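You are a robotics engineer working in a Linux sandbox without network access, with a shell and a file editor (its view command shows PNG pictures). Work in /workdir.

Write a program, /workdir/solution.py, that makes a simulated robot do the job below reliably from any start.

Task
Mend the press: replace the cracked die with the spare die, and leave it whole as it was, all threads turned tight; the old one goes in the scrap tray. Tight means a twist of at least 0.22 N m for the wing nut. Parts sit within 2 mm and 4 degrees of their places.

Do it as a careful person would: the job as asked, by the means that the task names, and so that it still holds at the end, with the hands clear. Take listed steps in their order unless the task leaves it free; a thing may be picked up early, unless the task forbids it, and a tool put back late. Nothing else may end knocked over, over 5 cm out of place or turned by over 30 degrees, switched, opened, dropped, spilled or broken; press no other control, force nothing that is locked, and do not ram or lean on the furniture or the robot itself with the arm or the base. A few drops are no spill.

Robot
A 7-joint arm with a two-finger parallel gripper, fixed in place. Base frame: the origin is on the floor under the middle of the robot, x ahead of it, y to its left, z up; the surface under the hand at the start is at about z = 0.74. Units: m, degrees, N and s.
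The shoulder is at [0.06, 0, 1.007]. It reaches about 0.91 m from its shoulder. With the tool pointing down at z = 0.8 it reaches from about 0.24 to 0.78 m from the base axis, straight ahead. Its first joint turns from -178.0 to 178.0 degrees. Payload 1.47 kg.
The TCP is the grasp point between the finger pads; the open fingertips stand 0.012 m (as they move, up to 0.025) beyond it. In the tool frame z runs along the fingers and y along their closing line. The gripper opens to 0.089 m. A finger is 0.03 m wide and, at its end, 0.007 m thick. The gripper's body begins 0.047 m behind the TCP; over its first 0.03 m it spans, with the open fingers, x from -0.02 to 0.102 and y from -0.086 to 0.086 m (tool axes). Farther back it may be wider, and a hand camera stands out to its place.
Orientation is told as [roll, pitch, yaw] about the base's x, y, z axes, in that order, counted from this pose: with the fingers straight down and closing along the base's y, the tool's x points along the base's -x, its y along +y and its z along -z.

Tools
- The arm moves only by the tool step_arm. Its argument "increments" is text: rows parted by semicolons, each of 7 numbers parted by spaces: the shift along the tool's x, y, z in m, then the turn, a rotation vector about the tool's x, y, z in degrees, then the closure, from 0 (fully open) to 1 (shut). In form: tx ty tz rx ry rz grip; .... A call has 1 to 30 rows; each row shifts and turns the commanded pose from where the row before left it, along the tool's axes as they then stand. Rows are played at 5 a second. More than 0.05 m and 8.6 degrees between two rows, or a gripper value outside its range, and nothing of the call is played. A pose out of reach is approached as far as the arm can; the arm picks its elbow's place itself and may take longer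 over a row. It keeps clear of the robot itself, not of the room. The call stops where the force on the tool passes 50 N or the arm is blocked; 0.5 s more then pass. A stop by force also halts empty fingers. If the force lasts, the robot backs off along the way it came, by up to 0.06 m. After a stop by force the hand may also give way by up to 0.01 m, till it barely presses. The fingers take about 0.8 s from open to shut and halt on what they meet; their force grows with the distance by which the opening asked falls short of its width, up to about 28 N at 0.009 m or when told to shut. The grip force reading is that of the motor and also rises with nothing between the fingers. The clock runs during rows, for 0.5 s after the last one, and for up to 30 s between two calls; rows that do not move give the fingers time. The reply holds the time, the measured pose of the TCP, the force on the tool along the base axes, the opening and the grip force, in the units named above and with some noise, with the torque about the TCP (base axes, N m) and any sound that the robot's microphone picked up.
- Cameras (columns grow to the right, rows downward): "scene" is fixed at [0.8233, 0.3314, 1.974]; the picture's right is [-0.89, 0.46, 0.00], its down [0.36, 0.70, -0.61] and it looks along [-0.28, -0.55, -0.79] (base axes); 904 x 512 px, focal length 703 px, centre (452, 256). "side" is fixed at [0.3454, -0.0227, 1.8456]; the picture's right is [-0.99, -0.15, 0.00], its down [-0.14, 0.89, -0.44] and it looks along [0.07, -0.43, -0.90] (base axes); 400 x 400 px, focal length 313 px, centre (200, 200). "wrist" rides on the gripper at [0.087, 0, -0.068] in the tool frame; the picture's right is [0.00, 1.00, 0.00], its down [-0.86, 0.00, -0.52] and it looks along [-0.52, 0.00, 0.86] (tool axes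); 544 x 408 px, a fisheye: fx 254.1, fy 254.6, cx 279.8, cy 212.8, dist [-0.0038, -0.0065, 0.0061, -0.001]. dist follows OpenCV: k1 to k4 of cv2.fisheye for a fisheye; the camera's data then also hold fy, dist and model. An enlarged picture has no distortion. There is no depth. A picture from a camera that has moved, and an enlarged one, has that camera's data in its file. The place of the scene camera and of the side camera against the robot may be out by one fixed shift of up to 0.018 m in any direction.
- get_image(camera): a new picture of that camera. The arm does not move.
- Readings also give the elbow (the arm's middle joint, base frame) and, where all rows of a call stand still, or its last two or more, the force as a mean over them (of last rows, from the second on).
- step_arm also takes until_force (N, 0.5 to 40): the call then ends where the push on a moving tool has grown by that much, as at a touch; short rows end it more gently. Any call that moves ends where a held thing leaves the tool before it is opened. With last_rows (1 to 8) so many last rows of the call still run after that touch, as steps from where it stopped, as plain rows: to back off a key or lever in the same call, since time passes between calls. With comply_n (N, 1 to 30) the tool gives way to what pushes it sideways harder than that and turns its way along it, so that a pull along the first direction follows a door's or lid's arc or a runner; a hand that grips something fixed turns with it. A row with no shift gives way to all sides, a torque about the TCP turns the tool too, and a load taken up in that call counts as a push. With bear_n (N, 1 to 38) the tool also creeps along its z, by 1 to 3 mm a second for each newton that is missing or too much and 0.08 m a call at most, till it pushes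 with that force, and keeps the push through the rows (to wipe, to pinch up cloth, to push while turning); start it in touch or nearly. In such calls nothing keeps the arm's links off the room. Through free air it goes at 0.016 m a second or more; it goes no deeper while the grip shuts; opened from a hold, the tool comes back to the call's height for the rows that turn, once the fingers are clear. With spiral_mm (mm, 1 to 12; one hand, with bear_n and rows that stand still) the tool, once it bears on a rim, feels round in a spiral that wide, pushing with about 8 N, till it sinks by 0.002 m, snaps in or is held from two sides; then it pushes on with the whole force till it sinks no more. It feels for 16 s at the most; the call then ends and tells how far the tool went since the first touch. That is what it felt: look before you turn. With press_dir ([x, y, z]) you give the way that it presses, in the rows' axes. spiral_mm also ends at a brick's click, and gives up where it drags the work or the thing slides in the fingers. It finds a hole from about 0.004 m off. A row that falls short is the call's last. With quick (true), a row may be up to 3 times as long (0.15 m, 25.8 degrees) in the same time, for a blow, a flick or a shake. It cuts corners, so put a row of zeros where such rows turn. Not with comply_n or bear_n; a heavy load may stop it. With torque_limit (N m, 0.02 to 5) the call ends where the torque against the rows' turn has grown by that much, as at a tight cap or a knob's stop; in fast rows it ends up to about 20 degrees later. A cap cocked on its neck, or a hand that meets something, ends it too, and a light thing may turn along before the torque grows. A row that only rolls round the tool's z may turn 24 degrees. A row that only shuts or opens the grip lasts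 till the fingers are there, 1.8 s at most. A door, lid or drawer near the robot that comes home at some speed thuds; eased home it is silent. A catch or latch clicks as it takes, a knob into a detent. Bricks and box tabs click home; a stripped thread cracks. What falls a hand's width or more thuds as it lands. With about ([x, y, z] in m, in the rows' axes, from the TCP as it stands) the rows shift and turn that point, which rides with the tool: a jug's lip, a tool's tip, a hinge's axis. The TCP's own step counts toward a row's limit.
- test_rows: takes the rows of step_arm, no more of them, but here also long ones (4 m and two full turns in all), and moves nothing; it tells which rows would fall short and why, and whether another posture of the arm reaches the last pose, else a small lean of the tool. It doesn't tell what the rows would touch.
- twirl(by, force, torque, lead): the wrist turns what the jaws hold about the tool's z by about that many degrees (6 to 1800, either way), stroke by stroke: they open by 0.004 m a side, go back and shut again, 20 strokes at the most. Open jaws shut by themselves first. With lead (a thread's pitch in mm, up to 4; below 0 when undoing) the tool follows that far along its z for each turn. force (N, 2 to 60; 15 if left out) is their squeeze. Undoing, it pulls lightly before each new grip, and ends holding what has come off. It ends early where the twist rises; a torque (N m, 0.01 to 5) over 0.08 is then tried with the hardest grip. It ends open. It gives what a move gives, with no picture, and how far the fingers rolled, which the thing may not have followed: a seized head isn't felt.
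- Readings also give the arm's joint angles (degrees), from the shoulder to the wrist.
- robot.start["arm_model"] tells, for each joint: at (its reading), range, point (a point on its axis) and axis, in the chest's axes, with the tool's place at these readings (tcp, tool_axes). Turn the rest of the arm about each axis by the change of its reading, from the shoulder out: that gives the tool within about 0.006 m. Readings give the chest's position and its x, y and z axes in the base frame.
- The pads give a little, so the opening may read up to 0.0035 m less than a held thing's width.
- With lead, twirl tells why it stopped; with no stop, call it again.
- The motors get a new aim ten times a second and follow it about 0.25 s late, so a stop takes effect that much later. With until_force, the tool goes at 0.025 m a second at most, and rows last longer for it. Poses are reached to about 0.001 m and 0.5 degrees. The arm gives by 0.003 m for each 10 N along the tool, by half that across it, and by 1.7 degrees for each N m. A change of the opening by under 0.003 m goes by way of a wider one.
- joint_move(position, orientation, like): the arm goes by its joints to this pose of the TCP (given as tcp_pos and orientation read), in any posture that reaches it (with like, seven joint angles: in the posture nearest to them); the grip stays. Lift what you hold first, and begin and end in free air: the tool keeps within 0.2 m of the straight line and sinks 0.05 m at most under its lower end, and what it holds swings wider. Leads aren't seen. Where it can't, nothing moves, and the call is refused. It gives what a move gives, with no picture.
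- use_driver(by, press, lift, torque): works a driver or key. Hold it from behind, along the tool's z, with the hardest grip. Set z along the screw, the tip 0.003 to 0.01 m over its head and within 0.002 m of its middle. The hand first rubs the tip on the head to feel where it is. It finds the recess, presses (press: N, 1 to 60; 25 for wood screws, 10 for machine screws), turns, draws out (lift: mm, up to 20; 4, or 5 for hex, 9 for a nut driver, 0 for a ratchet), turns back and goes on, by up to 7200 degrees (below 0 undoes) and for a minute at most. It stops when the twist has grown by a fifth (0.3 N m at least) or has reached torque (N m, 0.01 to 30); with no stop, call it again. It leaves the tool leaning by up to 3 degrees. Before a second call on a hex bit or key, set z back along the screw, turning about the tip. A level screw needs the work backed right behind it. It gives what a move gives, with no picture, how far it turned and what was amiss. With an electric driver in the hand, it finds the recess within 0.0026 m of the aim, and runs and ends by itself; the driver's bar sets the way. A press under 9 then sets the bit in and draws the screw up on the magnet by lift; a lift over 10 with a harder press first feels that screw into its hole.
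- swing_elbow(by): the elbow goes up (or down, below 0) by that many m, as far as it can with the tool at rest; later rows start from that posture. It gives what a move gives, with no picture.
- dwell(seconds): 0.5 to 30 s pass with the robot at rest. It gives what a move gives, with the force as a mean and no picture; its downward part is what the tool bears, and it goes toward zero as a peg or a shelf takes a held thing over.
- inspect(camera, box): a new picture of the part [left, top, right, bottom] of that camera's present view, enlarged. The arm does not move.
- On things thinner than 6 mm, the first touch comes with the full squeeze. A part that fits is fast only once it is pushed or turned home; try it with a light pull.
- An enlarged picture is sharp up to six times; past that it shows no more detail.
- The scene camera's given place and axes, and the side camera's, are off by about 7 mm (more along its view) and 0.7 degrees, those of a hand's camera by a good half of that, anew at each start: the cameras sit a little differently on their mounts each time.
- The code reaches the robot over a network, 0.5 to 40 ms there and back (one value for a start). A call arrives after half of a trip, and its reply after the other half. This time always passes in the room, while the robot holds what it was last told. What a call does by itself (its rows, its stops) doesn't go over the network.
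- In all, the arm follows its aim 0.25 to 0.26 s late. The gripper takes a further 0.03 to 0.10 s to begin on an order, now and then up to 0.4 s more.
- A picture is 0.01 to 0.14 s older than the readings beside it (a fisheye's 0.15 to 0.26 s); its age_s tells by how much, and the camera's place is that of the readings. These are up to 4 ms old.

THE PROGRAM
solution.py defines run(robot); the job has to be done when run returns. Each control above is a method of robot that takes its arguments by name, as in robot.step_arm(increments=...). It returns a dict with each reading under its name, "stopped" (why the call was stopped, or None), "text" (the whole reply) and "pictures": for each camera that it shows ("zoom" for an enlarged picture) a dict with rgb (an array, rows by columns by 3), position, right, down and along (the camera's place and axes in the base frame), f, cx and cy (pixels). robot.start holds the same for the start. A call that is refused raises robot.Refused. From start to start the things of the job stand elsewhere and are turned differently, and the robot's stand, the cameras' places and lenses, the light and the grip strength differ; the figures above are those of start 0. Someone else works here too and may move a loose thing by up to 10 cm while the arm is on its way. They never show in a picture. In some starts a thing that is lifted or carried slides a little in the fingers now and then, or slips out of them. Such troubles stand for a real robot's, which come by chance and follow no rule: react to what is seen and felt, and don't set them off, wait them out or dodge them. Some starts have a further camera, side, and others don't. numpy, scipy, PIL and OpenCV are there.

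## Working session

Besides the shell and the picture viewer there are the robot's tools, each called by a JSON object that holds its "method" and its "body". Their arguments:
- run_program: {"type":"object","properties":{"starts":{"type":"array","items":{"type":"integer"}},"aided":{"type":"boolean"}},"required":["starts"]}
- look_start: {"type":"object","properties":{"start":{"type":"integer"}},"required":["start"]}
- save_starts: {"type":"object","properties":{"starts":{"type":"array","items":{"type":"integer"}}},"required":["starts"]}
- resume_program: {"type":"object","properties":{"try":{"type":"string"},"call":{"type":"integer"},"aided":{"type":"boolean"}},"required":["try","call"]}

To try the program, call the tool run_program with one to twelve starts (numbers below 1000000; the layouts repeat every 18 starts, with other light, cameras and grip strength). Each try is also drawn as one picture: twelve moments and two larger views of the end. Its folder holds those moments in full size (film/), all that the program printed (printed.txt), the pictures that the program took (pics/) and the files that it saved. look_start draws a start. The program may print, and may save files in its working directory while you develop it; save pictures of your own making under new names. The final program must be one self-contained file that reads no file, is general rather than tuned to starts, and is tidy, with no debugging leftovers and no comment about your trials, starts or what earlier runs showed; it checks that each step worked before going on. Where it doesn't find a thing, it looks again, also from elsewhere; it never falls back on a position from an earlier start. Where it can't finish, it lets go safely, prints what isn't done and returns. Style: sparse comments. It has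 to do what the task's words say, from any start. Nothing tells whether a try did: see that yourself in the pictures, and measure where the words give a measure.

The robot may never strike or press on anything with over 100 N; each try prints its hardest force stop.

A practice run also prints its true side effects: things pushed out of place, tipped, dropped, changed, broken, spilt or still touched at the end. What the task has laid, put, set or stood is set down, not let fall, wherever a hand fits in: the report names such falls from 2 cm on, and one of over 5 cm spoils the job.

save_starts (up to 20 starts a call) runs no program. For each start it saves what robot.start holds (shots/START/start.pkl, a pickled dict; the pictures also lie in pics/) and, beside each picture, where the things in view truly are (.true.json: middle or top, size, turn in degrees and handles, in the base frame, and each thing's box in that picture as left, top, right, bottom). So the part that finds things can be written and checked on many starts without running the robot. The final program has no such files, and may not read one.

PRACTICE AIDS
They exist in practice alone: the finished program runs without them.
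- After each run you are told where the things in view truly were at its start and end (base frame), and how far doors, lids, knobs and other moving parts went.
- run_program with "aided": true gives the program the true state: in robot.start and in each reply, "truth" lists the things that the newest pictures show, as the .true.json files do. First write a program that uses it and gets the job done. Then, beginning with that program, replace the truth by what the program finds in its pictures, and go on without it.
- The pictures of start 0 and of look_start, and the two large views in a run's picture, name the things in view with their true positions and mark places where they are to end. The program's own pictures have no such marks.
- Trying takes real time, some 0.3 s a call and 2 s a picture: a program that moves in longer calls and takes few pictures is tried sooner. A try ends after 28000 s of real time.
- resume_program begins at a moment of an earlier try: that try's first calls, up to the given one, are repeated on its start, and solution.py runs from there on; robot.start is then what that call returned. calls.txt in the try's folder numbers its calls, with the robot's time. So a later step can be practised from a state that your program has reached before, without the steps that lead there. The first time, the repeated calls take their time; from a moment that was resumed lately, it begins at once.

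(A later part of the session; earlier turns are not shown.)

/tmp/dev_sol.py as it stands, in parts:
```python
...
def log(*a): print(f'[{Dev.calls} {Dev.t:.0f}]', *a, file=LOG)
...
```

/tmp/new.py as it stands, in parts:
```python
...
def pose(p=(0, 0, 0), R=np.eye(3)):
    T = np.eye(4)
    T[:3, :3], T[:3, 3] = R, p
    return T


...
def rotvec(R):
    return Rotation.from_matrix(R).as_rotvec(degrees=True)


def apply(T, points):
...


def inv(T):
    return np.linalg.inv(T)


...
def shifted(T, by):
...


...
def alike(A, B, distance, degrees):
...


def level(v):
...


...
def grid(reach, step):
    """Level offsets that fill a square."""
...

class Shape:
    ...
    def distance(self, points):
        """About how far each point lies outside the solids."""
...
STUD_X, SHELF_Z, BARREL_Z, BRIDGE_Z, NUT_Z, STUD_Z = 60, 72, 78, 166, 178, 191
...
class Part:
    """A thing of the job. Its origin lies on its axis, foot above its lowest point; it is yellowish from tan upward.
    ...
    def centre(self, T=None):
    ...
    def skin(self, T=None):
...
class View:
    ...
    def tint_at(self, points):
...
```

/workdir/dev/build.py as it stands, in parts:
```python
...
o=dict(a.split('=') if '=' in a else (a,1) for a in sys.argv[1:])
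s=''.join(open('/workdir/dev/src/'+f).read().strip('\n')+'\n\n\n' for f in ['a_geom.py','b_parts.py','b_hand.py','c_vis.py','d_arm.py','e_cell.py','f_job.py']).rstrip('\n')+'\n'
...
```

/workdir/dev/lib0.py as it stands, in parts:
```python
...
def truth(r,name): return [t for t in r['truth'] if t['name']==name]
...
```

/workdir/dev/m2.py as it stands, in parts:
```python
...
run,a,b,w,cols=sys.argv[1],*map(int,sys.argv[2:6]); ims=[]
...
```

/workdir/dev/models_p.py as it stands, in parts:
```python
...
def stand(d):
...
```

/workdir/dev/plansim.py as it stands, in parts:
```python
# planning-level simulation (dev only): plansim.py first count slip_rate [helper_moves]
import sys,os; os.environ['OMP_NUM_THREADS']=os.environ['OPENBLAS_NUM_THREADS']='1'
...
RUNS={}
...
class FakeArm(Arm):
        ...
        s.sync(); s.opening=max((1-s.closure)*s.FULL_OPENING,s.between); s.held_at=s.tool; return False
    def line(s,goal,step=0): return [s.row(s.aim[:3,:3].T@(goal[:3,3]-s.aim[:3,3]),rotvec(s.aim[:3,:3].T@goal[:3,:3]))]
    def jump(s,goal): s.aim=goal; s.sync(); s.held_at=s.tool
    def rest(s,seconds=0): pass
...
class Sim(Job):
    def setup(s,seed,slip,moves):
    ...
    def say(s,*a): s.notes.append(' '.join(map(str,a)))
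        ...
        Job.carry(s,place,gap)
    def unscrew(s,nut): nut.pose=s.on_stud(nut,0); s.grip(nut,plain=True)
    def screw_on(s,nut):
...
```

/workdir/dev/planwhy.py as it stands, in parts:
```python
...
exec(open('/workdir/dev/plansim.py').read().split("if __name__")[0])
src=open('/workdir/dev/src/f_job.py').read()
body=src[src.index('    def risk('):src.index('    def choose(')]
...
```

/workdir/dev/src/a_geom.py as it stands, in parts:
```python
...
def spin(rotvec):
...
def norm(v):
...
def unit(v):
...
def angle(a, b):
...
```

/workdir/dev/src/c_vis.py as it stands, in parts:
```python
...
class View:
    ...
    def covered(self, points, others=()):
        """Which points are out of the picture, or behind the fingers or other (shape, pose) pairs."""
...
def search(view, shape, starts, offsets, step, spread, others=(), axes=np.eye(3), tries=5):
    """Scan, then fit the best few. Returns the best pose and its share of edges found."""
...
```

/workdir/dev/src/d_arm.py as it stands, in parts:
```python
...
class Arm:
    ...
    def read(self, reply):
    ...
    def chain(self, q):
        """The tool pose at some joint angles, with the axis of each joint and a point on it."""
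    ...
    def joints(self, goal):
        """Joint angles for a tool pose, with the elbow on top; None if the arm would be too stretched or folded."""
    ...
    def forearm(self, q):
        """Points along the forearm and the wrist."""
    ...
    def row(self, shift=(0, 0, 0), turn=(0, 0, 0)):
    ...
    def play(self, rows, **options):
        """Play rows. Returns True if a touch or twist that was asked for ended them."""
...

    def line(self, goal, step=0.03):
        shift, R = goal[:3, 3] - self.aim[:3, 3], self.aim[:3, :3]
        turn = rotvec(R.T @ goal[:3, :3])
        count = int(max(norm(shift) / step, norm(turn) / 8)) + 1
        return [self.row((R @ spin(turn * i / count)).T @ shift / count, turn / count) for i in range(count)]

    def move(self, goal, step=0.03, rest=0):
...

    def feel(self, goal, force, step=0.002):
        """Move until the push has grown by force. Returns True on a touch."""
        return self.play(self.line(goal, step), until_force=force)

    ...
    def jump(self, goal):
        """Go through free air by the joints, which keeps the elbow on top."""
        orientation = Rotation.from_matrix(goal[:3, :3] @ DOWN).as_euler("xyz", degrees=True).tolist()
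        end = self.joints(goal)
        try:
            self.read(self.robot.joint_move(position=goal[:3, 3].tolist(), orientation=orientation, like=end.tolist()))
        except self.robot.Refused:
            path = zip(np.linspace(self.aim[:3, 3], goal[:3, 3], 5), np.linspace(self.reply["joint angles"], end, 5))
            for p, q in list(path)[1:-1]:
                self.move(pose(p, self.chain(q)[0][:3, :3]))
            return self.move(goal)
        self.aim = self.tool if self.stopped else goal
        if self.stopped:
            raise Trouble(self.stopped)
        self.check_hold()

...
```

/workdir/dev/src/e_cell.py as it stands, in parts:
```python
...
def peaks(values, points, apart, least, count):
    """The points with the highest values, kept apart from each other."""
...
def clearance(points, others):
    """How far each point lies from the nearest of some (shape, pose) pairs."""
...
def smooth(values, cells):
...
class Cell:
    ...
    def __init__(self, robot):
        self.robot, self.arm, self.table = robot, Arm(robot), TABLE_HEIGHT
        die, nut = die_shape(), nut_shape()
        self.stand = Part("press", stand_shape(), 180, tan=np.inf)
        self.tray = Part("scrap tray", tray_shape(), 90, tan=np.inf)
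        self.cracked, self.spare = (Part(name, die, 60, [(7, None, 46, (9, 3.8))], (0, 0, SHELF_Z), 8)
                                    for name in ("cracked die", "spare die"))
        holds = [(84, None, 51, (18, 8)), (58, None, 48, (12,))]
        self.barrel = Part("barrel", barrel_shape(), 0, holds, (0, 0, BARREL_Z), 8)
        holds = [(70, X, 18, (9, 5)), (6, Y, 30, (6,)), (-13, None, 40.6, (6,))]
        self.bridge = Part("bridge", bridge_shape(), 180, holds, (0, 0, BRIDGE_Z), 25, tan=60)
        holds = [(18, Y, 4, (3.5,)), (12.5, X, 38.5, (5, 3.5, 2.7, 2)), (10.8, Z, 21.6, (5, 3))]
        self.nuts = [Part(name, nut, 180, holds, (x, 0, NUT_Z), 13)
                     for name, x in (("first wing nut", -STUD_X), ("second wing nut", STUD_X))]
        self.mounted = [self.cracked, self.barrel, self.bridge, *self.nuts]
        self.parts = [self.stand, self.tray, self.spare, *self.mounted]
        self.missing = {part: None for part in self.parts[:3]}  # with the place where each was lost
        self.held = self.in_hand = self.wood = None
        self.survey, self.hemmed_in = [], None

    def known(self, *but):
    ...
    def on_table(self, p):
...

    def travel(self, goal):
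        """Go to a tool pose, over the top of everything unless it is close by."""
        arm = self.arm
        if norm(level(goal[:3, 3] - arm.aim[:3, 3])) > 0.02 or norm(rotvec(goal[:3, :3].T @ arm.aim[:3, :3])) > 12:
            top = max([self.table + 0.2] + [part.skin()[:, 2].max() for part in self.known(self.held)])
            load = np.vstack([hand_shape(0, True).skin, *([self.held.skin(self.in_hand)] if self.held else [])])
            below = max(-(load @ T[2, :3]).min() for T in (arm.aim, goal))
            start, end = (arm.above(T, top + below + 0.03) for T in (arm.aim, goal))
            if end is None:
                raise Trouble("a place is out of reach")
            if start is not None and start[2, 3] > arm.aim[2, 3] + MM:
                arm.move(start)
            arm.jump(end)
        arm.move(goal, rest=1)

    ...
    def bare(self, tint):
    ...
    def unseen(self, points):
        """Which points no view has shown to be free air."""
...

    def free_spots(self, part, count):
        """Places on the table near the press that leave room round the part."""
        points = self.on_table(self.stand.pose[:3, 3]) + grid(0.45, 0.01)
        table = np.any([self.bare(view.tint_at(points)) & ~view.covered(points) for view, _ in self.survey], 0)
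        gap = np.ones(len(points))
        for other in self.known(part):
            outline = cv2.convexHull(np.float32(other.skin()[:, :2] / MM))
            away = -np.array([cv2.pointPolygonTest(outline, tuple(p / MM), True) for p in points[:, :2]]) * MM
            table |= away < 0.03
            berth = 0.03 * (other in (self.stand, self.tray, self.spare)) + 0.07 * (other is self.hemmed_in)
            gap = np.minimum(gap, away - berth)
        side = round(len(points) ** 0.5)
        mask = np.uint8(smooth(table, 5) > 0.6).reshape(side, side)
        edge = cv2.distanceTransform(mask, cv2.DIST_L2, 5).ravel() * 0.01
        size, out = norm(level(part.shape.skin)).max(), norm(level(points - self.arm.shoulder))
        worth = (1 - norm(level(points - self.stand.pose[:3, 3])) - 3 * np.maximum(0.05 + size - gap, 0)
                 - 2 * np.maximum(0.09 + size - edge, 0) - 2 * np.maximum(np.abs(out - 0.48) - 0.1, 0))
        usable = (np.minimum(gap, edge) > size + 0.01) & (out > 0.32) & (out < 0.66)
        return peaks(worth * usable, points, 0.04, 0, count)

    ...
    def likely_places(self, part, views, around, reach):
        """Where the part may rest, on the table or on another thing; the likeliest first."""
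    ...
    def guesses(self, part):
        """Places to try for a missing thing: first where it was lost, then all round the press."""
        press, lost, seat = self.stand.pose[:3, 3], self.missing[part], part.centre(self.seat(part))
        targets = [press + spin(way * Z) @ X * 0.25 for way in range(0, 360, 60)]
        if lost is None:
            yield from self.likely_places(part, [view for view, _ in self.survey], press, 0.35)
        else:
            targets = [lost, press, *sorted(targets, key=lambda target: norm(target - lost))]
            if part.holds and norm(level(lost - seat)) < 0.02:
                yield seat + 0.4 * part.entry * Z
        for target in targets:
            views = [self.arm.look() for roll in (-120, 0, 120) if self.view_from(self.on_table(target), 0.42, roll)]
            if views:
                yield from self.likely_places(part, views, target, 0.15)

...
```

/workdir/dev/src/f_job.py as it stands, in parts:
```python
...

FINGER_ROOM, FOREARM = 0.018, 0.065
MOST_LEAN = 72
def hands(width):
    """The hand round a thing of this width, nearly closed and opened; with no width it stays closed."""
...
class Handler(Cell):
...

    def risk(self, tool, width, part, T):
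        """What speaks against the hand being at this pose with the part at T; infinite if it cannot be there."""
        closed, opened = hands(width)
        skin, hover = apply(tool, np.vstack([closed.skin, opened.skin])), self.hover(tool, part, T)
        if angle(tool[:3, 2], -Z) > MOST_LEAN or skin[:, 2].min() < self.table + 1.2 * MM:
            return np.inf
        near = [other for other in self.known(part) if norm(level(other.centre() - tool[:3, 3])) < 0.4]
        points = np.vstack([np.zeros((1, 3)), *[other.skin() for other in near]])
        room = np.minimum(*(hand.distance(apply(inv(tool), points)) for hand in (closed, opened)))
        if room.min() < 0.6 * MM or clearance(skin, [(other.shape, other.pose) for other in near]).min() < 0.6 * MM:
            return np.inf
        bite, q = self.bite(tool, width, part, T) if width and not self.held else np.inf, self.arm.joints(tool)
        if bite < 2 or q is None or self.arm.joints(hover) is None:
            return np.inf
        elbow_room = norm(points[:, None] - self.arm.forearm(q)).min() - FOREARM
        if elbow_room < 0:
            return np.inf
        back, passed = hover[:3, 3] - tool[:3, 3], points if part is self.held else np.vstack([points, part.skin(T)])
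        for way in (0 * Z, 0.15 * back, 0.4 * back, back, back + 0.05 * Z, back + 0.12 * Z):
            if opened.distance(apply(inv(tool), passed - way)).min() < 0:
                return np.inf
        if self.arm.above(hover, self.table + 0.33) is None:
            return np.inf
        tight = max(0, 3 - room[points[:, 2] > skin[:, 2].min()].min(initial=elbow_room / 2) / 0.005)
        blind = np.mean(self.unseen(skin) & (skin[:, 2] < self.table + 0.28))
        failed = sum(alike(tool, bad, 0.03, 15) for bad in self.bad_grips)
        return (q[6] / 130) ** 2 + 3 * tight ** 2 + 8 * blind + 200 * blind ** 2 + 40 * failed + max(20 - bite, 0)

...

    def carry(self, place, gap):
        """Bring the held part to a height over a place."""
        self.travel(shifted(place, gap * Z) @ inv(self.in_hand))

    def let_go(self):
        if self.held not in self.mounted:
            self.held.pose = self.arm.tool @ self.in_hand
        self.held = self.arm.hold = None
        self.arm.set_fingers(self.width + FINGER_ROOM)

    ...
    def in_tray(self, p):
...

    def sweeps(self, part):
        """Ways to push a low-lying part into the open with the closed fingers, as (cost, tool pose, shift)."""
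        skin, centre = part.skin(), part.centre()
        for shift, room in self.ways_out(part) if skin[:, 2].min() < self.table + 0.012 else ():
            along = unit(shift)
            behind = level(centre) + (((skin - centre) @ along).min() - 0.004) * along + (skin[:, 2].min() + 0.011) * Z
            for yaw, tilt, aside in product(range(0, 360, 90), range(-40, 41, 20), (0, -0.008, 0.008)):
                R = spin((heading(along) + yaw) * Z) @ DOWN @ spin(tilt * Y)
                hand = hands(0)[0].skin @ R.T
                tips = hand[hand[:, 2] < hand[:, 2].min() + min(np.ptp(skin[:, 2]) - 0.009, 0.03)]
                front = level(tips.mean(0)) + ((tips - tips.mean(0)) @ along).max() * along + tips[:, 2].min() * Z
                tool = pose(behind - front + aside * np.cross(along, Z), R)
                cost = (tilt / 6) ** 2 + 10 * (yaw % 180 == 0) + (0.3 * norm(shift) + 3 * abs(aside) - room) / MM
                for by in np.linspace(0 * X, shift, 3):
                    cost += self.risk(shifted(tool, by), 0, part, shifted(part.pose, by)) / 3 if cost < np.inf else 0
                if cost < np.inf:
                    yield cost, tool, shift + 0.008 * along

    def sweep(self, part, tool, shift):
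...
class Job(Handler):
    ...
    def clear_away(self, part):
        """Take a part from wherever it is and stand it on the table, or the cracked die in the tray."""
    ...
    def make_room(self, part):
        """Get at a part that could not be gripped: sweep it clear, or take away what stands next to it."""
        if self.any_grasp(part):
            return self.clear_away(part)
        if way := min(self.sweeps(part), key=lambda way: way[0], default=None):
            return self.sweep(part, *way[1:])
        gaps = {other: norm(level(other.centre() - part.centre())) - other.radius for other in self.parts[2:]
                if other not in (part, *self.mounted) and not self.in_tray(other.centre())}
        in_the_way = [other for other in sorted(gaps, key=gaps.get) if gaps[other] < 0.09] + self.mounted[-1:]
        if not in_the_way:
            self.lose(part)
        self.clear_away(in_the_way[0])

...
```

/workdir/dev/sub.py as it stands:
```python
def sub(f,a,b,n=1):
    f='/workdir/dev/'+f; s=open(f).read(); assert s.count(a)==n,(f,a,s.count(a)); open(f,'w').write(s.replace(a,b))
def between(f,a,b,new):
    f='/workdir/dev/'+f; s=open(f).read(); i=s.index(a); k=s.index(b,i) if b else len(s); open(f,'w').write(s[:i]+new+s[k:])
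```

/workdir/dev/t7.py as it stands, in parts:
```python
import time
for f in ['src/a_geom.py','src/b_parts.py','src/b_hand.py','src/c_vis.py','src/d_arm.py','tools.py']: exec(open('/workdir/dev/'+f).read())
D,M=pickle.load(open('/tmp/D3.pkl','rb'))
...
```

```bash
cd /workdir
cat > dev/falls.py <<'EOF'
# where slipped parts came to rest
import re,glob,numpy as np
for f in sorted(glob.glob('/workdir/runs/0[23]*/log.txt')):
    L=open(f).read().split('\n'); last=prev=None; pend=None
    for l in L:
        g=re.search(r'\. (\S+) (\d+) (\{.*?\})? ?\[(.*?)\] \[(.*?)\] F',l)
        if g: prev,last=last,(g.group(1),np.array(g.group(4).split(','),float))
        if 'TROUBLE' in l and ('left the tool' in l or 'slipped' in l) and last: pend=(last,prev,' '.join(l.split('<')[-1].split()[1:4]))
        g=re.search(r'\] find (.*?) \[(.*?)\] yaw \S+ tilt (\S+)',l)
        if g and pend:
            p=np.array(g.group(2).split(),float)/1000; (k,a),(k0,b),w=pend; pend=None
            u=(a-b)[:2]; t=np.clip((p[:2]-b[:2])@u/max(u@u,1e-9),0,1); d=np.linalg.norm(p[:2]-b[:2]-t*u)
            print(f.split('/')[-2].replace('_start',':'),g.group(1)[:8].ljust(8),k,f'z {b[2]-.74:.2f}>{a[2]-.74:.2f} off {d*100:.0f}cm h {p[2]-.74:.3f} tilt {float(g.group(3)):.0f}',w)
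EOF
python3 dev/falls.py
```

```text
025:100 first wi step_ z 0.31>0.13 off 0cm h 0.011 tilt 0 set_down carry travel
025:104 second w joint z 0.31>0.32 off 0cm h 0.011 tilt 0 insert carry travel
025:110 second w step_ z 0.31>0.31 off 2cm h 0.191 tilt 39 feel play
025:111 second w step_ z 0.23>0.25 off 5cm h -0.010 tilt 85 lift feel play
027:126 second w step_ z 0.31>0.16 off 10cm h 0.008 tilt 92 set_down travel move
027:126 second w step_ z 0.31>0.10 off 9cm h 0.011 tilt 0 set_down travel move
027:126 second w step_ z 0.06>0.32 off 0cm h 0.011 tilt 0 set_down travel move
027:128 second w step_ z 0.06>0.22 off 0cm h 0.011 tilt 0 set_down travel move
027:137 second w step_ z 0.06>0.21 off 3cm h 0.008 tilt 92 set_down travel move
027:137 second w step_ z 0.32>0.26 off 16cm h 0.011 tilt 0 set_down travel move
028:140 second w joint z 0.31>0.32 off 17cm h 0.011 tilt 0 set_down carry travel
028:145 second w joint z 0.31>0.31 off 1cm h 0.193 tilt 50 recognise close_views view_from
028:145 spare di step_ z 0.05>0.10 off 1cm h 0.011 tilt 0 insert carry travel
028:146 second w step_ z 0.05>0.05 off 0cm h 0.011 tilt 0 feel play
028:148 second w step_ z 0.09>0.05 off 0cm h 0.011 tilt 0 set_down feel play
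028:148 bridge   step_ z 0.10>0.14 off 0cm h 0.048 tilt 0 lift feel play
028:148 first wi joint z 0.31>0.31 off 7cm h 0.011 tilt 0 insert carry travel
029:151 spare di step_ z 0.05>0.29 off 0cm h 0.011 tilt 0 set_down travel move
029:153 bridge   step_ z 0.33>0.33 off 9cm h 0.038 tilt 66 feel play
029:153 bridge   joint z 0.33>0.28 off 9cm h 0.038 tilt 66 set_down set_down carry
029:157 barrel   step_ z 0.11>0.28 off 0cm h 0.044 tilt 0 set_down travel move
032:220 spare di step_ z 0.27>0.27 off 8cm h 0.011 tilt 180 feel play
032:220 first wi step_ z 0.31>0.31 off 12cm h 0.011 tilt 0 feel play
032:223 first wi step_ z 0.06>0.06 off 0cm h 0.011 tilt 0 set_down carry travel
032:223 first wi step_ z 0.06>0.06 off 0cm h 0.011 tilt 0 feel play
033:234 spare di step_ z 0.05>0.28 off 3cm h 0.023 tilt 90 clear_away set_down set_down
033:234 spare di joint z 0.31>0.31 off 1cm h 0.011 tilt 180 set_down set_down carry
033:234 spare di joint z 0.30>0.30 off 13cm h 0.011 tilt 0 set_down set_down carry
035:251 barrel   step_ z 0.18>0.32 off 19cm h 0.026 tilt 91 set_down carry travel
035:258 spare di step_ z 0.05>0.27 off 2cm h 0.011 tilt 0 insert carry travel
```

```bash
cd /workdir; cat > /tmp/e1.py <<'EOF'
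exec(open('/workdir/dev/sub.py').read())
# arm: curved paths
sub('src/d_arm.py','''    def line(self, goal, step=0.03):
        shift, R = goal[:3, 3] - self.aim[:3, 3], self.aim[:3, :3]
''','''    def line(self, goal, step=0.03, start=None):
        start = self.aim if start is None else start
        shift, R = goal[:3, 3] - start[:3, 3], start[:3, :3]
''')
sub('src/d_arm.py','''    def feel(self, goal''','''    def path(self, goal, toward=None):
        """Poses on the way to a goal, straight or bent toward a point. The tool turns the way that the joints allow."""
        start, end = self.aim[:3, 3], goal[:3, 3]
        bend = 0 * X if toward is None else level(2 * toward - start - end)
        first, last = np.array(self.reply["joint angles"]), self.joints(goal)
        count = int(max((norm(end - start) + norm(bend)) / 0.025, norm(last - first) / 7)) + 2
        return [pose(start + t * (end - start) + t * (1 - t) * bend, self.chain(first + t * (last - first))[0][:3, :3])
                for t in np.linspace(0, 1, count)]

    def follow(self, path):
        self.move(path[0])
        self.play([row for start, goal in zip(path, path[1:]) for row in self.line(goal, 0.045, start)])

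    def feel(self, goal''')
between('src/d_arm.py','''        end = self.joints(goal)
        try:''','''            return self.move(goal)''','''        like = self.joints(goal).tolist()
        try:
            self.read(self.robot.joint_move(position=goal[:3, 3].tolist(), orientation=orientation, like=like))
        except self.robot.Refused:
            self.follow(self.path(goal))
''')
# cell: skyline and wider search
sub('src/e_cell.py','''    def free_spots(self, part, count):''','''    def skyline(self, points):
        """The height of what stands under each point or within 2 cm of it."""
        def cells(p):
            return tuple(np.clip(np.rint(p[..., k] / 0.005).astype(int) + 200, 0, 400) for k in (0, 1))

        things = np.vstack([part.skin() for part in self.known(self.held)])
        heights = np.full((401, 401), self.table)
        np.maximum.at(heights, cells(things), things[:, 2])
        return cv2.dilate(heights, cv2.getStructuringElement(cv2.MORPH_ELLIPSE, (9, 9)))[cells(points)]

    def table_places(self, origin):
        """Points spread over the table as far as the arm reaches, from origin outward."""
        points = self.on_table(self.arm.shoulder) + grid(0.7, 0.02)
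        table = smooth(np.any([self.bare(view.tint_at(points)) for view, _ in self.survey], 0), 5) > 0.5
        out, away = (norm(level(points - p)) for p in (self.arm.shoulder, origin))
        return peaks(table * (out > 0.3) * (out < 0.7) * (away > 0.2) * (1 - away), points, 0.22, 0.1, 16)

    def free_spots(self, part, count):''')
between('src/e_cell.py','''        """Places to try for a missing thing''','''            if part.holds and norm''','''        """Places to try for a missing thing: first where it was lost, then all over the table."""
        press, lost, seat = self.stand.pose[:3, 3], self.missing[part], part.centre(self.seat(part))
        if lost is None:
            targets = self.table_places(press)
            yield from self.likely_places(part, [view for view, _ in self.survey], press, 0.35)
        else:
            targets = [lost, press, *self.table_places(lost)]
''')
# dies: a hold across the faces
sub('src/e_cell.py','''        self.cracked, self.spare = (Part(name, die, 60, [(7, None, 46, (9, 3.8))], (0, 0, SHELF_Z), 8)
                                    for name in ("cracked die", "spare die"))
''','''        holds = [(7, None, 46, (9, 3.8)), (3, Z, 22, (5, -5))]
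        self.cracked, self.spare = (Part(f"{kind} die", die, 60, holds, (0, 0, SHELF_Z), 8)
                                    for kind in ("cracked", "spare"))
''')
# handler: low carry
between('src/f_job.py','''    def carry(self, place, gap):''','''    def let_go''','''    def low_route(self, goal):
        """Tool poses that take the held part to a goal just clear of what lies between; None if there are none."""
        arm, load, routes = self.arm, np.vstack([hands(self.width)[0].skin, self.held.skin(self.in_hand)]), []
        for toward in (None, *(apply(self.stand.pose, y * Y) for y in (-0.14, 0.14))):
            path = arm.path(goal, toward)
            points, steps = np.array([apply(T, load) for T in path]), np.arange(len(path))
            short = np.maximum((self.skyline(points) + HEADROOM - points[..., 2]).max(1), 0)
            rises = (short - 0.02 * np.maximum(np.abs(steps - steps[:, None]) - 1, 0)).max(1)
            exposure = np.sum(points[..., 2].min(1) + rises - self.table)
            routes.append((exposure, [shifted(T, rise * Z) for T, rise in zip(path, rises)]))
        things = np.vstack([part.skin() for part in self.known(self.held)])
        for _, path in sorted(routes, key=lambda pair: pair[0]):
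            postures = [arm.joints(T) for T in path[::3]]
            if (all(q is not None and self.elbow_room(q, things) > 0 for q in postures)
                    and all(self.blind(apply(T, load)) < 0.1 for T in path)):
                return path
        return None

    def carry(self, place, gap):
        """Bring the held part to a height over a place, keeping it low."""
        goal = shifted(place, gap * Z) @ inv(self.in_hand)
        if not self.close_to(goal) and self.arm.joints(goal) is not None and (path := self.low_route(goal)):
            self.arm.follow(path)
        self.travel(goal)

''')
sub('src/f_job.py','FINGER_ROOM, FOREARM = 0.018, 0.065','FINGER_ROOM, HEADROOM, FOREARM = 0.018, 0.018, 0.065')
sub('src/f_job.py','''        elbow_room = norm(points[:, None] - self.arm.forearm(q)).min() - FOREARM
''','''        elbow_room = self.elbow_room(q, points)
''')
sub('src/f_job.py','''        blind = np.mean(self.unseen(skin) & (skin[:, 2] < self.table + 0.28))
''','''        blind = self.blind(skin)
''')
sub('src/f_job.py','''    def risk(self''','''    def elbow_room(self, q, points):
        return norm(points[:, None] - self.arm.forearm(q)).min() - FOREARM

    def blind(self, points):
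        """The share of the points that may be inside something unknown."""
        return np.mean(self.unseen(points) & (points[:, 2] < self.table + 0.28))

    def risk(self''')
sub('src/e_cell.py','''    def travel(self, goal):
        """Go to a tool pose, over the top of everything unless it is close by."""
        arm = self.arm
        if norm(level(goal[:3, 3] - arm.aim[:3, 3])) > 0.02 or norm(rotvec(goal[:3, :3].T @ arm.aim[:3, :3])) > 12:
''','''    def close_to(self, goal):
        aim = self.arm.aim
        return alike(aim, shifted(goal, (aim[2, 3] - goal[2, 3]) * Z), 0.02, 12)

    def travel(self, goal):
        """Go to a tool pose, over the top of everything unless it is close by."""
        arm = self.arm
        if not self.close_to(goal):
''')
# sweeps: check the whole stroke
sub('src/f_job.py','''                if cost < np.inf:
                    yield cost, tool, shift + 0.008 * along
''','''                if cost < np.inf and self.free_stroke(part, tool, shift):
                    yield cost, tool, shift + 0.008 * along
''')
sub('src/f_job.py','''    def sweeps(self, part):''','''    def free_stroke(self, part, tool, shift):
        """Whether the closed hand meets nothing but the part along a shift."""
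        things = np.vstack([other.skin() for other in self.known(part)])
        points = np.vstack([things - by for by in np.linspace(0 * X, shift, 14)])
        return hands(0)[0].distance(apply(inv(tool), points)).min() > 0

    def sweeps(self, part):''')
sub('src/f_job.py','''            return self.clear_away(part)
        if way :=''','''            return self.clear_away(part)
        if part is self.cracked and self.in_tray(part.centre()):
            self.scrapped, self.hemmed_in = True, None
            return None
        if way :=''')
EOF
cp -r dev/src dev/src_036; python3 /tmp/e1.py; python3 dev/build.py final out=/tmp/new.py; awk 'length>120 {print FNR": "$0}' /tmp/new.py
```

```text
(no output)
```

```bash
cd /workdir; python3 - <<'EOF'
exec(open('/workdir/dev/sub.py').read())
sub('plansim.py','''    def line(s,goal,step=0): return [s.row(s.aim[:3,:3].T@(goal[:3,3]-s.aim[:3,3]),rotvec(s.aim[:3,:3].T@goal[:3,:3]))]
''','''    def line(s,goal,step=0,start=None):
        a=s.aim if start is None else start
        return [s.row(a[:3,:3].T@(goal[:3,3]-a[:3,3]),rotvec(a[:3,:3].T@goal[:3,:3]))]
''')
sub('plansim.py','''    def unscrew(s,nut)''','''    def low_route(s,goal):
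        t=time.process_time(); path=Job.low_route(s,goal); t=time.process_time()-t; part=s.held
        if path is None: s.say('  ROUTE none',part.name); return None
        things=np.vstack([o.skin(s.truth[o]) for o in s.parts if o is not part]); others=[(o.shape,s.truth[o]) for o in s.parts if o is not part]; hand=hands(s.width)[0]; gaps=[]; H=[]
        for A,B in zip(path,path[1:]):
            for T in (A,pose((A[:3,3]+B[:3,3])/2,A[:3,:3]@spin(rotvec(A[:3,:3].T@B[:3,:3])/2))):
                body=np.vstack([apply(T,hand.skin),part.skin(T@s.in_hand)])
                gaps.append(min(clearance(body,others).min(),hand.distance(apply(inv(T),things)).min(),part.shape.distance(apply(inv(T@s.in_hand),things)).min(),body[:,2].min()-s.table))
            H.append(part.skin(A@s.in_hand)[:,2].min()-s.table)
        rows=sum(len(Arm.line(s.arm,B,0.045,A)) for A,B in zip(path,path[1:]))
        s.say(f'  ROUTE {part.name} n {len(path)} rows {rows} gap {min(gaps)*1000:.0f} h {H[0]*100:.0f}/{max(H)*100:.0f}/{np.mean(H)*100:.0f}/{H[-1]*100:.0f} lean {max(angle(T[:3,2],-Z) for T in path):.0f} {t:.2f}s')
        return path
    def unscrew(s,nut)''')
EOF
timeout 500 python3 dev/plansim.py 5000 4 0.0 1; grep -h ROUTE /tmp/plan/500[0-3].txt
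```

```text
5000 14 ok 14 12s 0
5001 15 ok 14 15s 0
5002 16 ok 14 26s 0
5003 17 ok 14 20s 0
  ROUTE second wing nut n 18 rows 17 gap 9 h 25/27/22/17 lean 0 0.04s
  ROUTE first wing nut n 18 rows 17 gap 8 h 25/27/22/12 lean 0 0.04s
  ROUTE none bridge
  ROUTE barrel n 18 rows 17 gap 12 h 14/14/9/5 lean 0 0.04s
  ROUTE cracked die n 12 rows 11 gap 18 h 21/21/19/12 lean 0 0.03s
  ROUTE spare die n 20 rows 19 gap 13 h 11/18/13/18 lean 0 0.04s
  ROUTE barrel n 18 rows 17 gap 12 h 2/14/7/14 lean 0 0.04s
  ROUTE none bridge
  ROUTE first wing nut n 17 rows 16 gap 9 h 7/27/22/27 lean 0 0.04s
  ROUTE second wing nut n 18 rows 17 gap 9 h 16/27/21/26 lean 0 0.04s
  ROUTE second wing nut n 16 rows 15 gap 9 h 22/22/19/17 lean 0 0.04s
  ROUTE first wing nut n 13 rows 12 gap 11 h 25/27/23/18 lean 0 0.03s
  ROUTE bridge n 13 rows 12 gap 18 h 22/22/19/9 lean 0 0.04s
  ROUTE barrel n 17 rows 16 gap 12 h 15/15/9/5 lean 0 0.05s
  ROUTE cracked die n 13 rows 12 gap 18 h 21/21/19/11 lean 0 0.04s
  ROUTE spare die n 15 rows 14 gap 14 h 2/18/10/18 lean 0 0.05s
  ROUTE barrel n 21 rows 20 gap 12 h 2/14/7/14 lean 0 0.06s
  ROUTE bridge n 13 rows 12 gap 18 h 5/22/17/22 lean 0 0.05s
  ROUTE first wing nut n 13 rows 12 gap 12 h 16/27/23/26 lean 0 0.04s
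  ROUTE second wing nut n 17 rows 16 gap 9 h 16/22/18/22 lean 0 0.05s
  ROUTE second wing nut n 15 rows 14 gap 9 h 22/24/21/13 lean 0 0.04s
  ROUTE first wing nut n 14 rows 26 gap 18 h 27/27/22/9 lean 0 0.04s
  ROUTE bridge n 14 rows 13 gap 17 h 22/22/18/6 lean 0 0.04s
  ROUTE barrel n 14 rows 13 gap 14 h 14/14/9/5 lean 0 0.04s
  ROUTE cracked die n 10 rows 9 gap 19 h 21/21/20/14 lean 0 0.03s
  ROUTE none spare die
  ROUTE barrel n 14 rows 13 gap 11 h 2/13/7/13 lean 0 0.05s
  ROUTE bridge n 14 rows 13 gap 18 h 3/22/16/22 lean 0 0.05s
  ROUTE first wing nut n 14 rows 26 gap 15 h 5/28/20/28 lean 0 0.05s
  ROUTE second wing nut n 16 rows 15 gap 10 h 10/24/20/22 lean 0 0.05s
  ROUTE second wing nut n 17 rows 16 gap 12 h 25/27/20/6 lean 0 0.05s
  ROUTE first wing nut n 15 rows 14 gap 18 h 27/27/22/9 lean 0 0.05s
  ROUTE bridge n 13 rows 12 gap 18 h 20/20/15/6 lean 0 0.05s
  ROUTE barrel n 8 rows 7 gap 13 h 15/15/12/7 lean 0 0.03s
  ROUTE cracked die n 14 rows 13 gap 19 h 21/21/19/11 lean 0 0.05s
  ROUTE spare die n 11 rows 10 gap 16 h 5/22/15/22 lean 0 0.04s
  ROUTE barrel n 9 rows 8 gap 12 h 5/14/10/14 lean 0 0.03s
  ROUTE bridge n 13 rows 12 gap 18 h 3/20/13/20 lean 0 0.05s
  ROUTE first wing nut n 16 rows 15 gap 19 h 4/28/20/28 lean 0 0.05s
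  ROUTE second wing nut n 17 rows 16 gap 12 h 4/27/19/26 lean 0 0.05s
```

```bash
cd /workdir; python3 dev/build.py; python3 - <<'EOF'
import sys; sys.argv=['x']
exec(open('/workdir/dev/plansim.py').read().split("if __name__")[0])
for n in (0,5,9,11,14):
    j=Sim(Rb); j.setup(n,0,0); print(n,(j.stand.pose[:2,3]*100),[tuple((p[:2]*100).round().astype(int).tolist()) for p in j.table_places(j.stand.pose[:3,3])])
EOF
```

```text
0 [ 33. -48.] [(14, -54), (34, -28), (54, -48), (12, -32), (56, -26), (-8, -48), (36, -6), (-10, -26), (58, -4), (-26, -62), (-30, -40), (34, 16), (56, 18), (-30, -16), (-50, -30), (36, 38)]
5 [ 47. -41.] [(58, -24), (34, -26), (40, -60), (22, -46), (44, -6), (18, -68), (68, -4), (4, -32), (0, -54), (54, 14), (32, 16), (-18, -40), (-20, -64), (68, 32), (46, 36), (14, 30)]
9 [ 40. -41.] [(34, -22), (20, -42), (60, -36), (38, -62), (56, -14), (16, -64), (38, 0), (0, -32), (-4, -54), (60, 8), (-22, -40), (40, 22), (-26, -62), (18, 28), (-24, -6), (62, 30)]
11 [ 44. -52.] [(48, -32), (24, -48), (26, -26), (14, -68), (70, -28), (44, -10), (4, -38), (-6, -58), (66, -6), (42, 12), (-18, -36), (64, 16), (-28, -56), (-22, -14), (24, 26), (-40, -36)]
14 [ 44. -45.] [(34, -62), (30, -30), (62, -36), (16, -48), (48, -16), (72, -16), (2, -30), (6, -68), (38, 4), (60, 4), (-8, -50), (-20, -30), (48, 24), (70, 24), (-28, -60), (-40, -40)]
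```

{"method": "run_program", "body": {"starts": [262,263], "aided": true}}

```text
start 262: the program ran to its end; ended at 918 s after 616 calls; force stops 0; side effects: none; picture: runs/037_start262/film.png
truly, at the start (base frame, m): spare die middle [0.663, -0.32, 0.751], turned 6.0 degrees; brass barrel middle [0.474, -0.481, 0.862], turned -135.0 degrees; press bridge middle [0.474, -0.481, 0.936], turned -135.0 degrees; wing nut middle [0.516, -0.439, 0.929], turned -135.0 degrees; wing nut middle [0.431, -0.523, 0.929], turned -135.0 degrees; scrap tray top [0.315, -0.633, 0.744], turned -135.0 degrees; press stand middle [0.474, -0.481, 0.836], turned -135.0 degrees
truly, at the end (base frame, m): spare die middle [0.473, -0.481, 0.815], turned -76.0 degrees; brass barrel middle [0.473, -0.481, 0.862], turned -135.0 degrees; press bridge middle [0.473, -0.481, 0.936], turned -135.0 degrees; wing nut middle [0.516, -0.438, 0.929], turned 2.0 degrees; wing nut middle [0.43, -0.523, 0.929], turned -173.0 degrees; cracked die middle [0.316, -0.634, 0.755], turned -90.0 degrees; scrap tray top [0.315, -0.633, 0.744], turned -135.0 degrees; press stand middle [0.473, -0.48, 0.836], turned -135.0 degrees; scrap tray middle [0.315, -0.633, 0.755], turned -135.0 degrees
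end [] 0 616 918.3

start 263: the program ran to its end; ended at 918 s after 602 calls; force stops 0; side effects: none; picture: runs/037_start263/film.png
truly, at the start (base frame, m): spare die middle [0.534, -0.37, 0.751], turned 57.0 degrees; brass barrel middle [0.438, -0.516, 0.862], turned -135.0 degrees; press bridge middle [0.438, -0.516, 0.936], turned -135.0 degrees; wing nut middle [0.481, -0.474, 0.929], turned -135.0 degrees; wing nut middle [0.396, -0.559, 0.929], turned -135.0 degrees; scrap tray top [0.279, -0.668, 0.744], turned -135.0 degrees
truly, at the end (base frame, m): spare die middle [0.437, -0.516, 0.815], turned 45.0 degrees; brass barrel middle [0.437, -0.516, 0.862], turned -134.0 degrees; press bridge middle [0.438, -0.516, 0.936], turned -135.0 degrees; wing nut middle [0.48, -0.473, 0.929], turned -177.0 degrees; wing nut middle [0.395, -0.558, 0.929], turned -172.0 degrees; cracked die middle [0.28, -0.669, 0.755], turned -90.0 degrees; scrap tray top [0.279, -0.668, 0.744], turned -135.0 degrees; press stand middle [0.438, -0.516, 0.836], turned -135.0 degrees; scrap tray middle [0.279, -0.668, 0.755], turned -135.0 degrees
end [] 0 602 917.7
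```

```bash
cd /workdir; for r in 037_start262 037_start263 035_start250; do echo $r; grep '   \. ' runs/$r/log.txt | sed -E 's/^\[([0-9]+).*\. (\S+) ([0-9]+).* j (\S+) (\S+).*/\1 \2 \3 \4 \5/' | awk '{a=$4<0?-$4:$4; if(a>m)m=a; if ($2=="step_" && (a-p>3)) printf "@%s n%s j3=%s ", $1,$3,$4; p=a} END{print "max",m}'; done
python3 - <<'EOF'
import sys; sys.argv=['x']
exec(open('/workdir/dev/plansim.py').read().split("if __name__")[0])
ims=[]
for n in (0,5,11):
    j=Sim(Rb); j.setup(n,0,0); pts=j.on_table(j.arm.shoulder)+grid(0.9,0.01); N=181
    a=np.any([j.bare(v.tint_at(pts)) for v,_ in j.survey],0)
    b=np.any([j.bare(v.tint_at(pts))&~v.covered(pts) for v,_ in j.survey],0)
    c=np.any([~v.covered(pts) for v,_ in j.survey],0)
    im=np.uint8(np.dstack([x.reshape(N,N) for x in (c,b,a)]))*255
    ims.append(cv2.resize(im[::-1],None,fx=2,fy=2,interpolation=0))
cv2.imwrite('/tmp/m1.png',np.hstack(ims))
EOF
```

```text
037_start262
@51 n11 j3=-29.7 @55 n11 j3=-30.5 @59 n11 j3=-30.1 @63 n11 j3=-29.7 @67 n11 j3=-29.5 @71 n11 j3=-29.2 @75 n11 j3=-29.0 @79 n11 j3=-28.9 @83 n11 j3=-28.8 @87 n11 j3=-28.8 @93 n11 j3=-28.9 @99 n11 j3=-28.9 @105 n11 j3=-26.3 @112 n21 j3=-11.9 @131 n8 j3=26.5 @135 n8 j3=26.7 @139 n8 j3=26.6 @143 n8 j3=26.7 @147 n8 j3=26.5 @151 n9 j3=26.2 @155 n8 j3=26.5 @159 n8 j3=26.8 @163 n9 j3=29.3 @168 n15 j3=28.1 @174 n15 j3=27.0 @180 n15 j3=27.4 @186 n16 j3=26.6 @208 n12 j3=9.6 @232 n11 j3=5.9 @254 n9 j3=-7.6 @274 n11 j3=-17.6 @303 n13 j3=-8.0 @325 n12 j3=-10.9 @345 n17 j3=-12.0 @352 n8 j3=-23.0 @358 n6 j3=-16.0 @378 n9 j3=-17.3 @382 n8 j3=-16.5 @386 n8 j3=-18.5 @390 n9 j3=-17.4 @394 n8 j3=-18.9 @398 n9 j3=-18.4 @415 n22 j3=8.6 @425 n22 j3=-19.0 @431 n8 j3=-19.3 @435 n8 j3=-19.5 @439 n9 j3=-20.0 @443 n9 j3=-20.6 @447 n8 j3=-20.6 @451 n9 j3=-20.8 @455 n9 j3=-21.0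 @459 n8 j3=-21.1 @463 n8 j3=-21.0 @467 n9 j3=-23.4 @471 n7 j3=-19.0 @550 n11 j3=24.9 max 30.5
037_start263
@50 n8 j3=27.0 @54 n9 j3=28.1 @58 n9 j3=27.8 @62 n9 j3=28.2 @66 n9 j3=28.4 @70 n9 j3=29.3 @74 n9 j3=28.6 @78 n8 j3=28.5 @82 n9 j3=27.9 @87 n16 j3=29.7 @93 n15 j3=30.5 @99 n15 j3=29.8 @105 n16 j3=29.8 @125 n8 j3=24.1 @129 n8 j3=25.4 @133 n8 j3=25.6 @137 n8 j3=26.6 @141 n9 j3=24.9 @145 n9 j3=27.6 @149 n9 j3=27.7 @153 n9 j3=27.5 @157 n8 j3=29.3 @162 n16 j3=27.2 @168 n15 j3=26.7 @174 n15 j3=27.8 @180 n16 j3=25.5 @202 n18 j3=-5.1 @223 n19 j3=-11.5 @250 n9 j3=-6.8 @269 n8 j3=-8.5 @331 n17 j3=-12.1 @338 n8 j3=-23.0 @344 n6 j3=-16.3 @352 n8 j3=-17.8 @356 n9 j3=-17.0 @364 n8 j3=-18.0 @368 n8 j3=-19.1 @372 n9 j3=-18.0 @376 n8 j3=-19.2 @380 n9 j3=-20.4 @384 n9 j3=-19.2 @388 n7 j3=-13.9 @409 n8 j3=-16.2 @416 n11 j3=22.1 @420 n11 j3=23.9 @424 n11 j3=22.2 @428 n11 j3=23.5 @432 n11 j3=22.1 @436 n11 j3=20.4 @440 n11 j3=21.9 @444 n11 j3=20.6 @448 n11 j3=19.4 @452 n11 j3=20.8 @456 n11 j3=19.9 @515 n11 j3=27.6 @541 n11 j3=26.4 max 30.5
035_start250
@50 n11 j3=-17.2 @54 n11 j3=-19.3 @58 n11 j3=-20.6 @62 n11 j3=-21.7 @66 n11 j3=-17.6 @70 n11 j3=-19.4 @74 n11 j3=-17.0 @78 n11 j3=-18.9 @82 n11 j3=-15.5 @86 n11 j3=-17.5 @92 n11 j3=-14.9 @98 n11 j3=-17.6 @124 n8 j3=16.2 @128 n8 j3=16.0 @132 n9 j3=16.3 @136 n8 j3=17.0 @140 n8 j3=17.5 @144 n8 j3=18.1 @148 n9 j3=17.8 @152 n8 j3=18.1 @156 n8 j3=18.5 @161 n16 j3=18.1 @167 n15 j3=17.6 @173 n16 j3=16.6 @179 n15 j3=16.9 @340 n8 j3=-8.4 @347 n11 j3=9.7 @351 n11 j3=10.3 @355 n11 j3=11.0 @370 n9 j3=-10.2 @378 n9 j3=-10.7 @382 n8 j3=-12.7 @386 n9 j3=-10.0 @390 n7 j3=-8.6 @459 n22 j3=-20.8 @465 n8 j3=-23.3 @469 n9 j3=-25.1 @473 n9 j3=-22.6 @477 n9 j3=-24.6 @481 n9 j3=-26.0 @485 n8 j3=-27.0 @489 n9 j3=-27.9 @493 n8 j3=-28.3 @497 n9 j3=-28.9 @501 n8 j3=-29.3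 @505 n7 j3=-26.9 @590 n11 j3=9.7 max 29.7
```

View /tmp/m1.png

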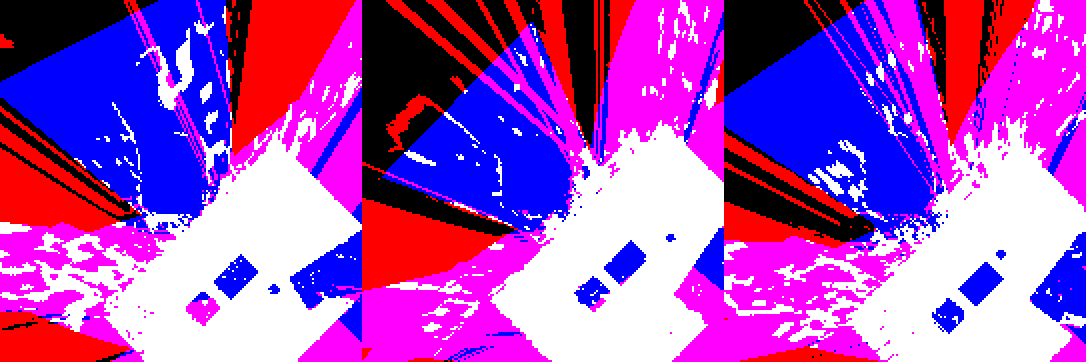

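```bash
cd /workdir; python3 - <<'EOF'
exec(open('/workdir/dev/sub.py').read())
sub('src/e_cell.py','''    def table_places(self, origin):''','''    def seen_bare(self, points):
        return np.any([self.bare(view.tint_at(points)) & ~view.covered(points) for view, _ in self.survey], 0)

    def table_places(self, origin):''')
sub('src/e_cell.py','''        table = smooth(np.any([self.bare(view.tint_at(points)) for view, _ in self.survey], 0), 5) > 0.5
        out, away = (norm(level(points - p)) for p in (self.arm.shoulder, origin))
        return peaks(table * (out > 0.3) * (out < 0.7) * (away > 0.2) * (1 - away), points, 0.22, 0.1, 16)
''','''        out, away = (norm(level(points - p)) for p in (self.arm.shoulder, origin))
        usable = (smooth(self.seen_bare(points), 5) > 0.6) & (out > 0.3) & (out < 0.72) & (away > 0.18)
        return peaks(usable * (2 - away), points, 0.18, 0, 16)
''')
sub('src/e_cell.py','''        table = np.any([self.bare(view.tint_at(points)) & ~view.covered(points) for view, _ in self.survey], 0)
        gap = np.ones(len(points))
''','''        table, gap = self.seen_bare(points), np.ones(len(points))
''')
sub('src/e_cell.py','grid(0.7, 0.02)','grid(0.72, 0.02)')
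EOF
python3 - <<'EOF'
import sys; sys.argv=['x']
exec(open('/workdir/dev/plansim.py').read().split("if __name__")[0])
ims=[]
for n in range(18):
    j=Sim(Rb); j.setup(n,0,0); pts=j.on_table(j.arm.shoulder)+grid(0.9,0.01); N=181
    b=j.seen_bare(pts); T=j.table_places(j.stand.pose[:3,3]); d=np.min([norm(pts-t) for t in [j.stand.pose[:3,3],*T]],0); out=norm(level(pts-j.arm.shoulder))
    im=np.uint8(np.dstack([x.reshape(N,N) for x in (b*(d>0.015)*(d<0.19),b*(d>0.015),b*(out<0.8))]))*255
    ims.append(cv2.putText(im[::-1].copy(),f'{n}:{len(T)}',(3,15),0,0.5,(0,255,255)))
cv2.imwrite('/tmp/m1.png',np.vstack([np.hstack(ims[i:i+6]) for i in (0,6,12)]))
EOF
```

```text
(no output)
```

View /tmp/m1.png

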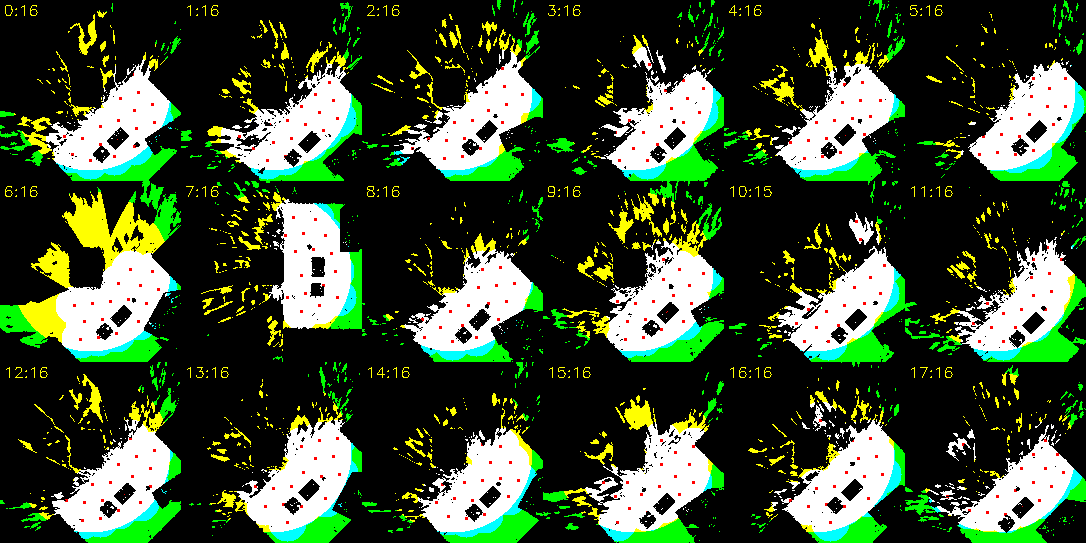

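```bash
cd /workdir; python3 - <<'EOF'
import sys; sys.argv=['x']
exec(open('/workdir/dev/plansim.py').read().split("if __name__")[0])
print(RUNS[6])
ims=[]
for n in range(18):
    j=Sim(Rb); j.setup(n,0,0)
    # front edge of the table along the press's y axis
    toward=unit(level(j.arm.shoulder-j.stand.pose[:3,3])); y=j.stand.pose[:3,1]*np.sign(j.stand.pose[:3,1]@toward); x=j.stand.pose[:3,0]
    ds=np.arange(0.1,0.6,0.005); share=np.array([j.seen_bare(j.stand.pose[:3,3]+d*y+np.linspace(-.3,.3,40)[:,None]*x).mean() for d in ds]); edge=ds[np.argmax(share<0.7)]
    normal=[(p-j.stand.pose[:3,3])@y for p in j.free_spots(j.barrel,12)]
    j.seen_bare=lambda p: np.ones(len(p),bool)
    worst=[(p-j.stand.pose[:3,3])@y for p in j.free_spots(j.barrel,12)]
    print(n,f'edge {edge:.3f} from shoulder {(j.arm.shoulder-j.stand.pose[:3,3])@y-edge:.3f} normal max {max(normal):.2f} all-bare max {max(worst):.2f}')
j=Sim(Rb); j.setup(6,0,0)
cv2.imwrite('/tmp/m1.png',np.vstack([np.hstack([v.rgb[...,::-1] for v,_ in j.survey[:2]]),np.hstack([v.rgb[...,::-1]*j.bare(v.tint)[...,None] for v,_ in j.survey[:2]])]))
EOF
```

```text
/workdir/runs/029_start150
0 edge 0.355 from shoulder 0.177 normal max 0.21 all-bare max 0.21
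1 edge 0.350 from shoulder 0.282 normal max 0.21 all-bare max 0.21
2 edge 0.350 from shoulder 0.183 normal max 0.20 all-bare max 0.20
3 edge 0.380 from shoulder 0.252 normal max 0.24 all-bare max 0.24
4 edge 0.350 from shoulder 0.183 normal max 0.20 all-bare max 0.20
5 edge 0.355 from shoulder 0.228 normal max 0.21 all-bare max 0.21
6 edge 0.430 from shoulder 0.102 normal max 0.21 all-bare max 0.21
7 edge 0.345 from shoulder 0.120 normal max 0.16 all-bare max 0.16
8 edge 0.355 from shoulder 0.177 normal max 0.21 all-bare max 0.21
9 edge 0.345 from shoulder 0.188 normal max 0.17 all-bare max 0.17
10 edge 0.355 from shoulder 0.277 normal max 0.21 all-bare max 0.21
11 edge 0.355 from shoulder 0.277 normal max 0.21 all-bare max 0.21
12 edge 0.355 from shoulder 0.177 normal max 0.17 all-bare max 0.17
13 edge 0.350 from shoulder 0.182 normal max 0.18 all-bare max 0.18
14 edge 0.380 from shoulder 0.202 normal max 0.21 all-bare max 0.21
15 edge 0.420 from shoulder 0.163 normal max 0.21 all-bare max 0.21
16 edge 0.350 from shoulder 0.182 normal max 0.18 all-bare max 0.18
17 edge 0.350 from shoulder 0.232 normal max 0.21 all-bare max 0.21
```

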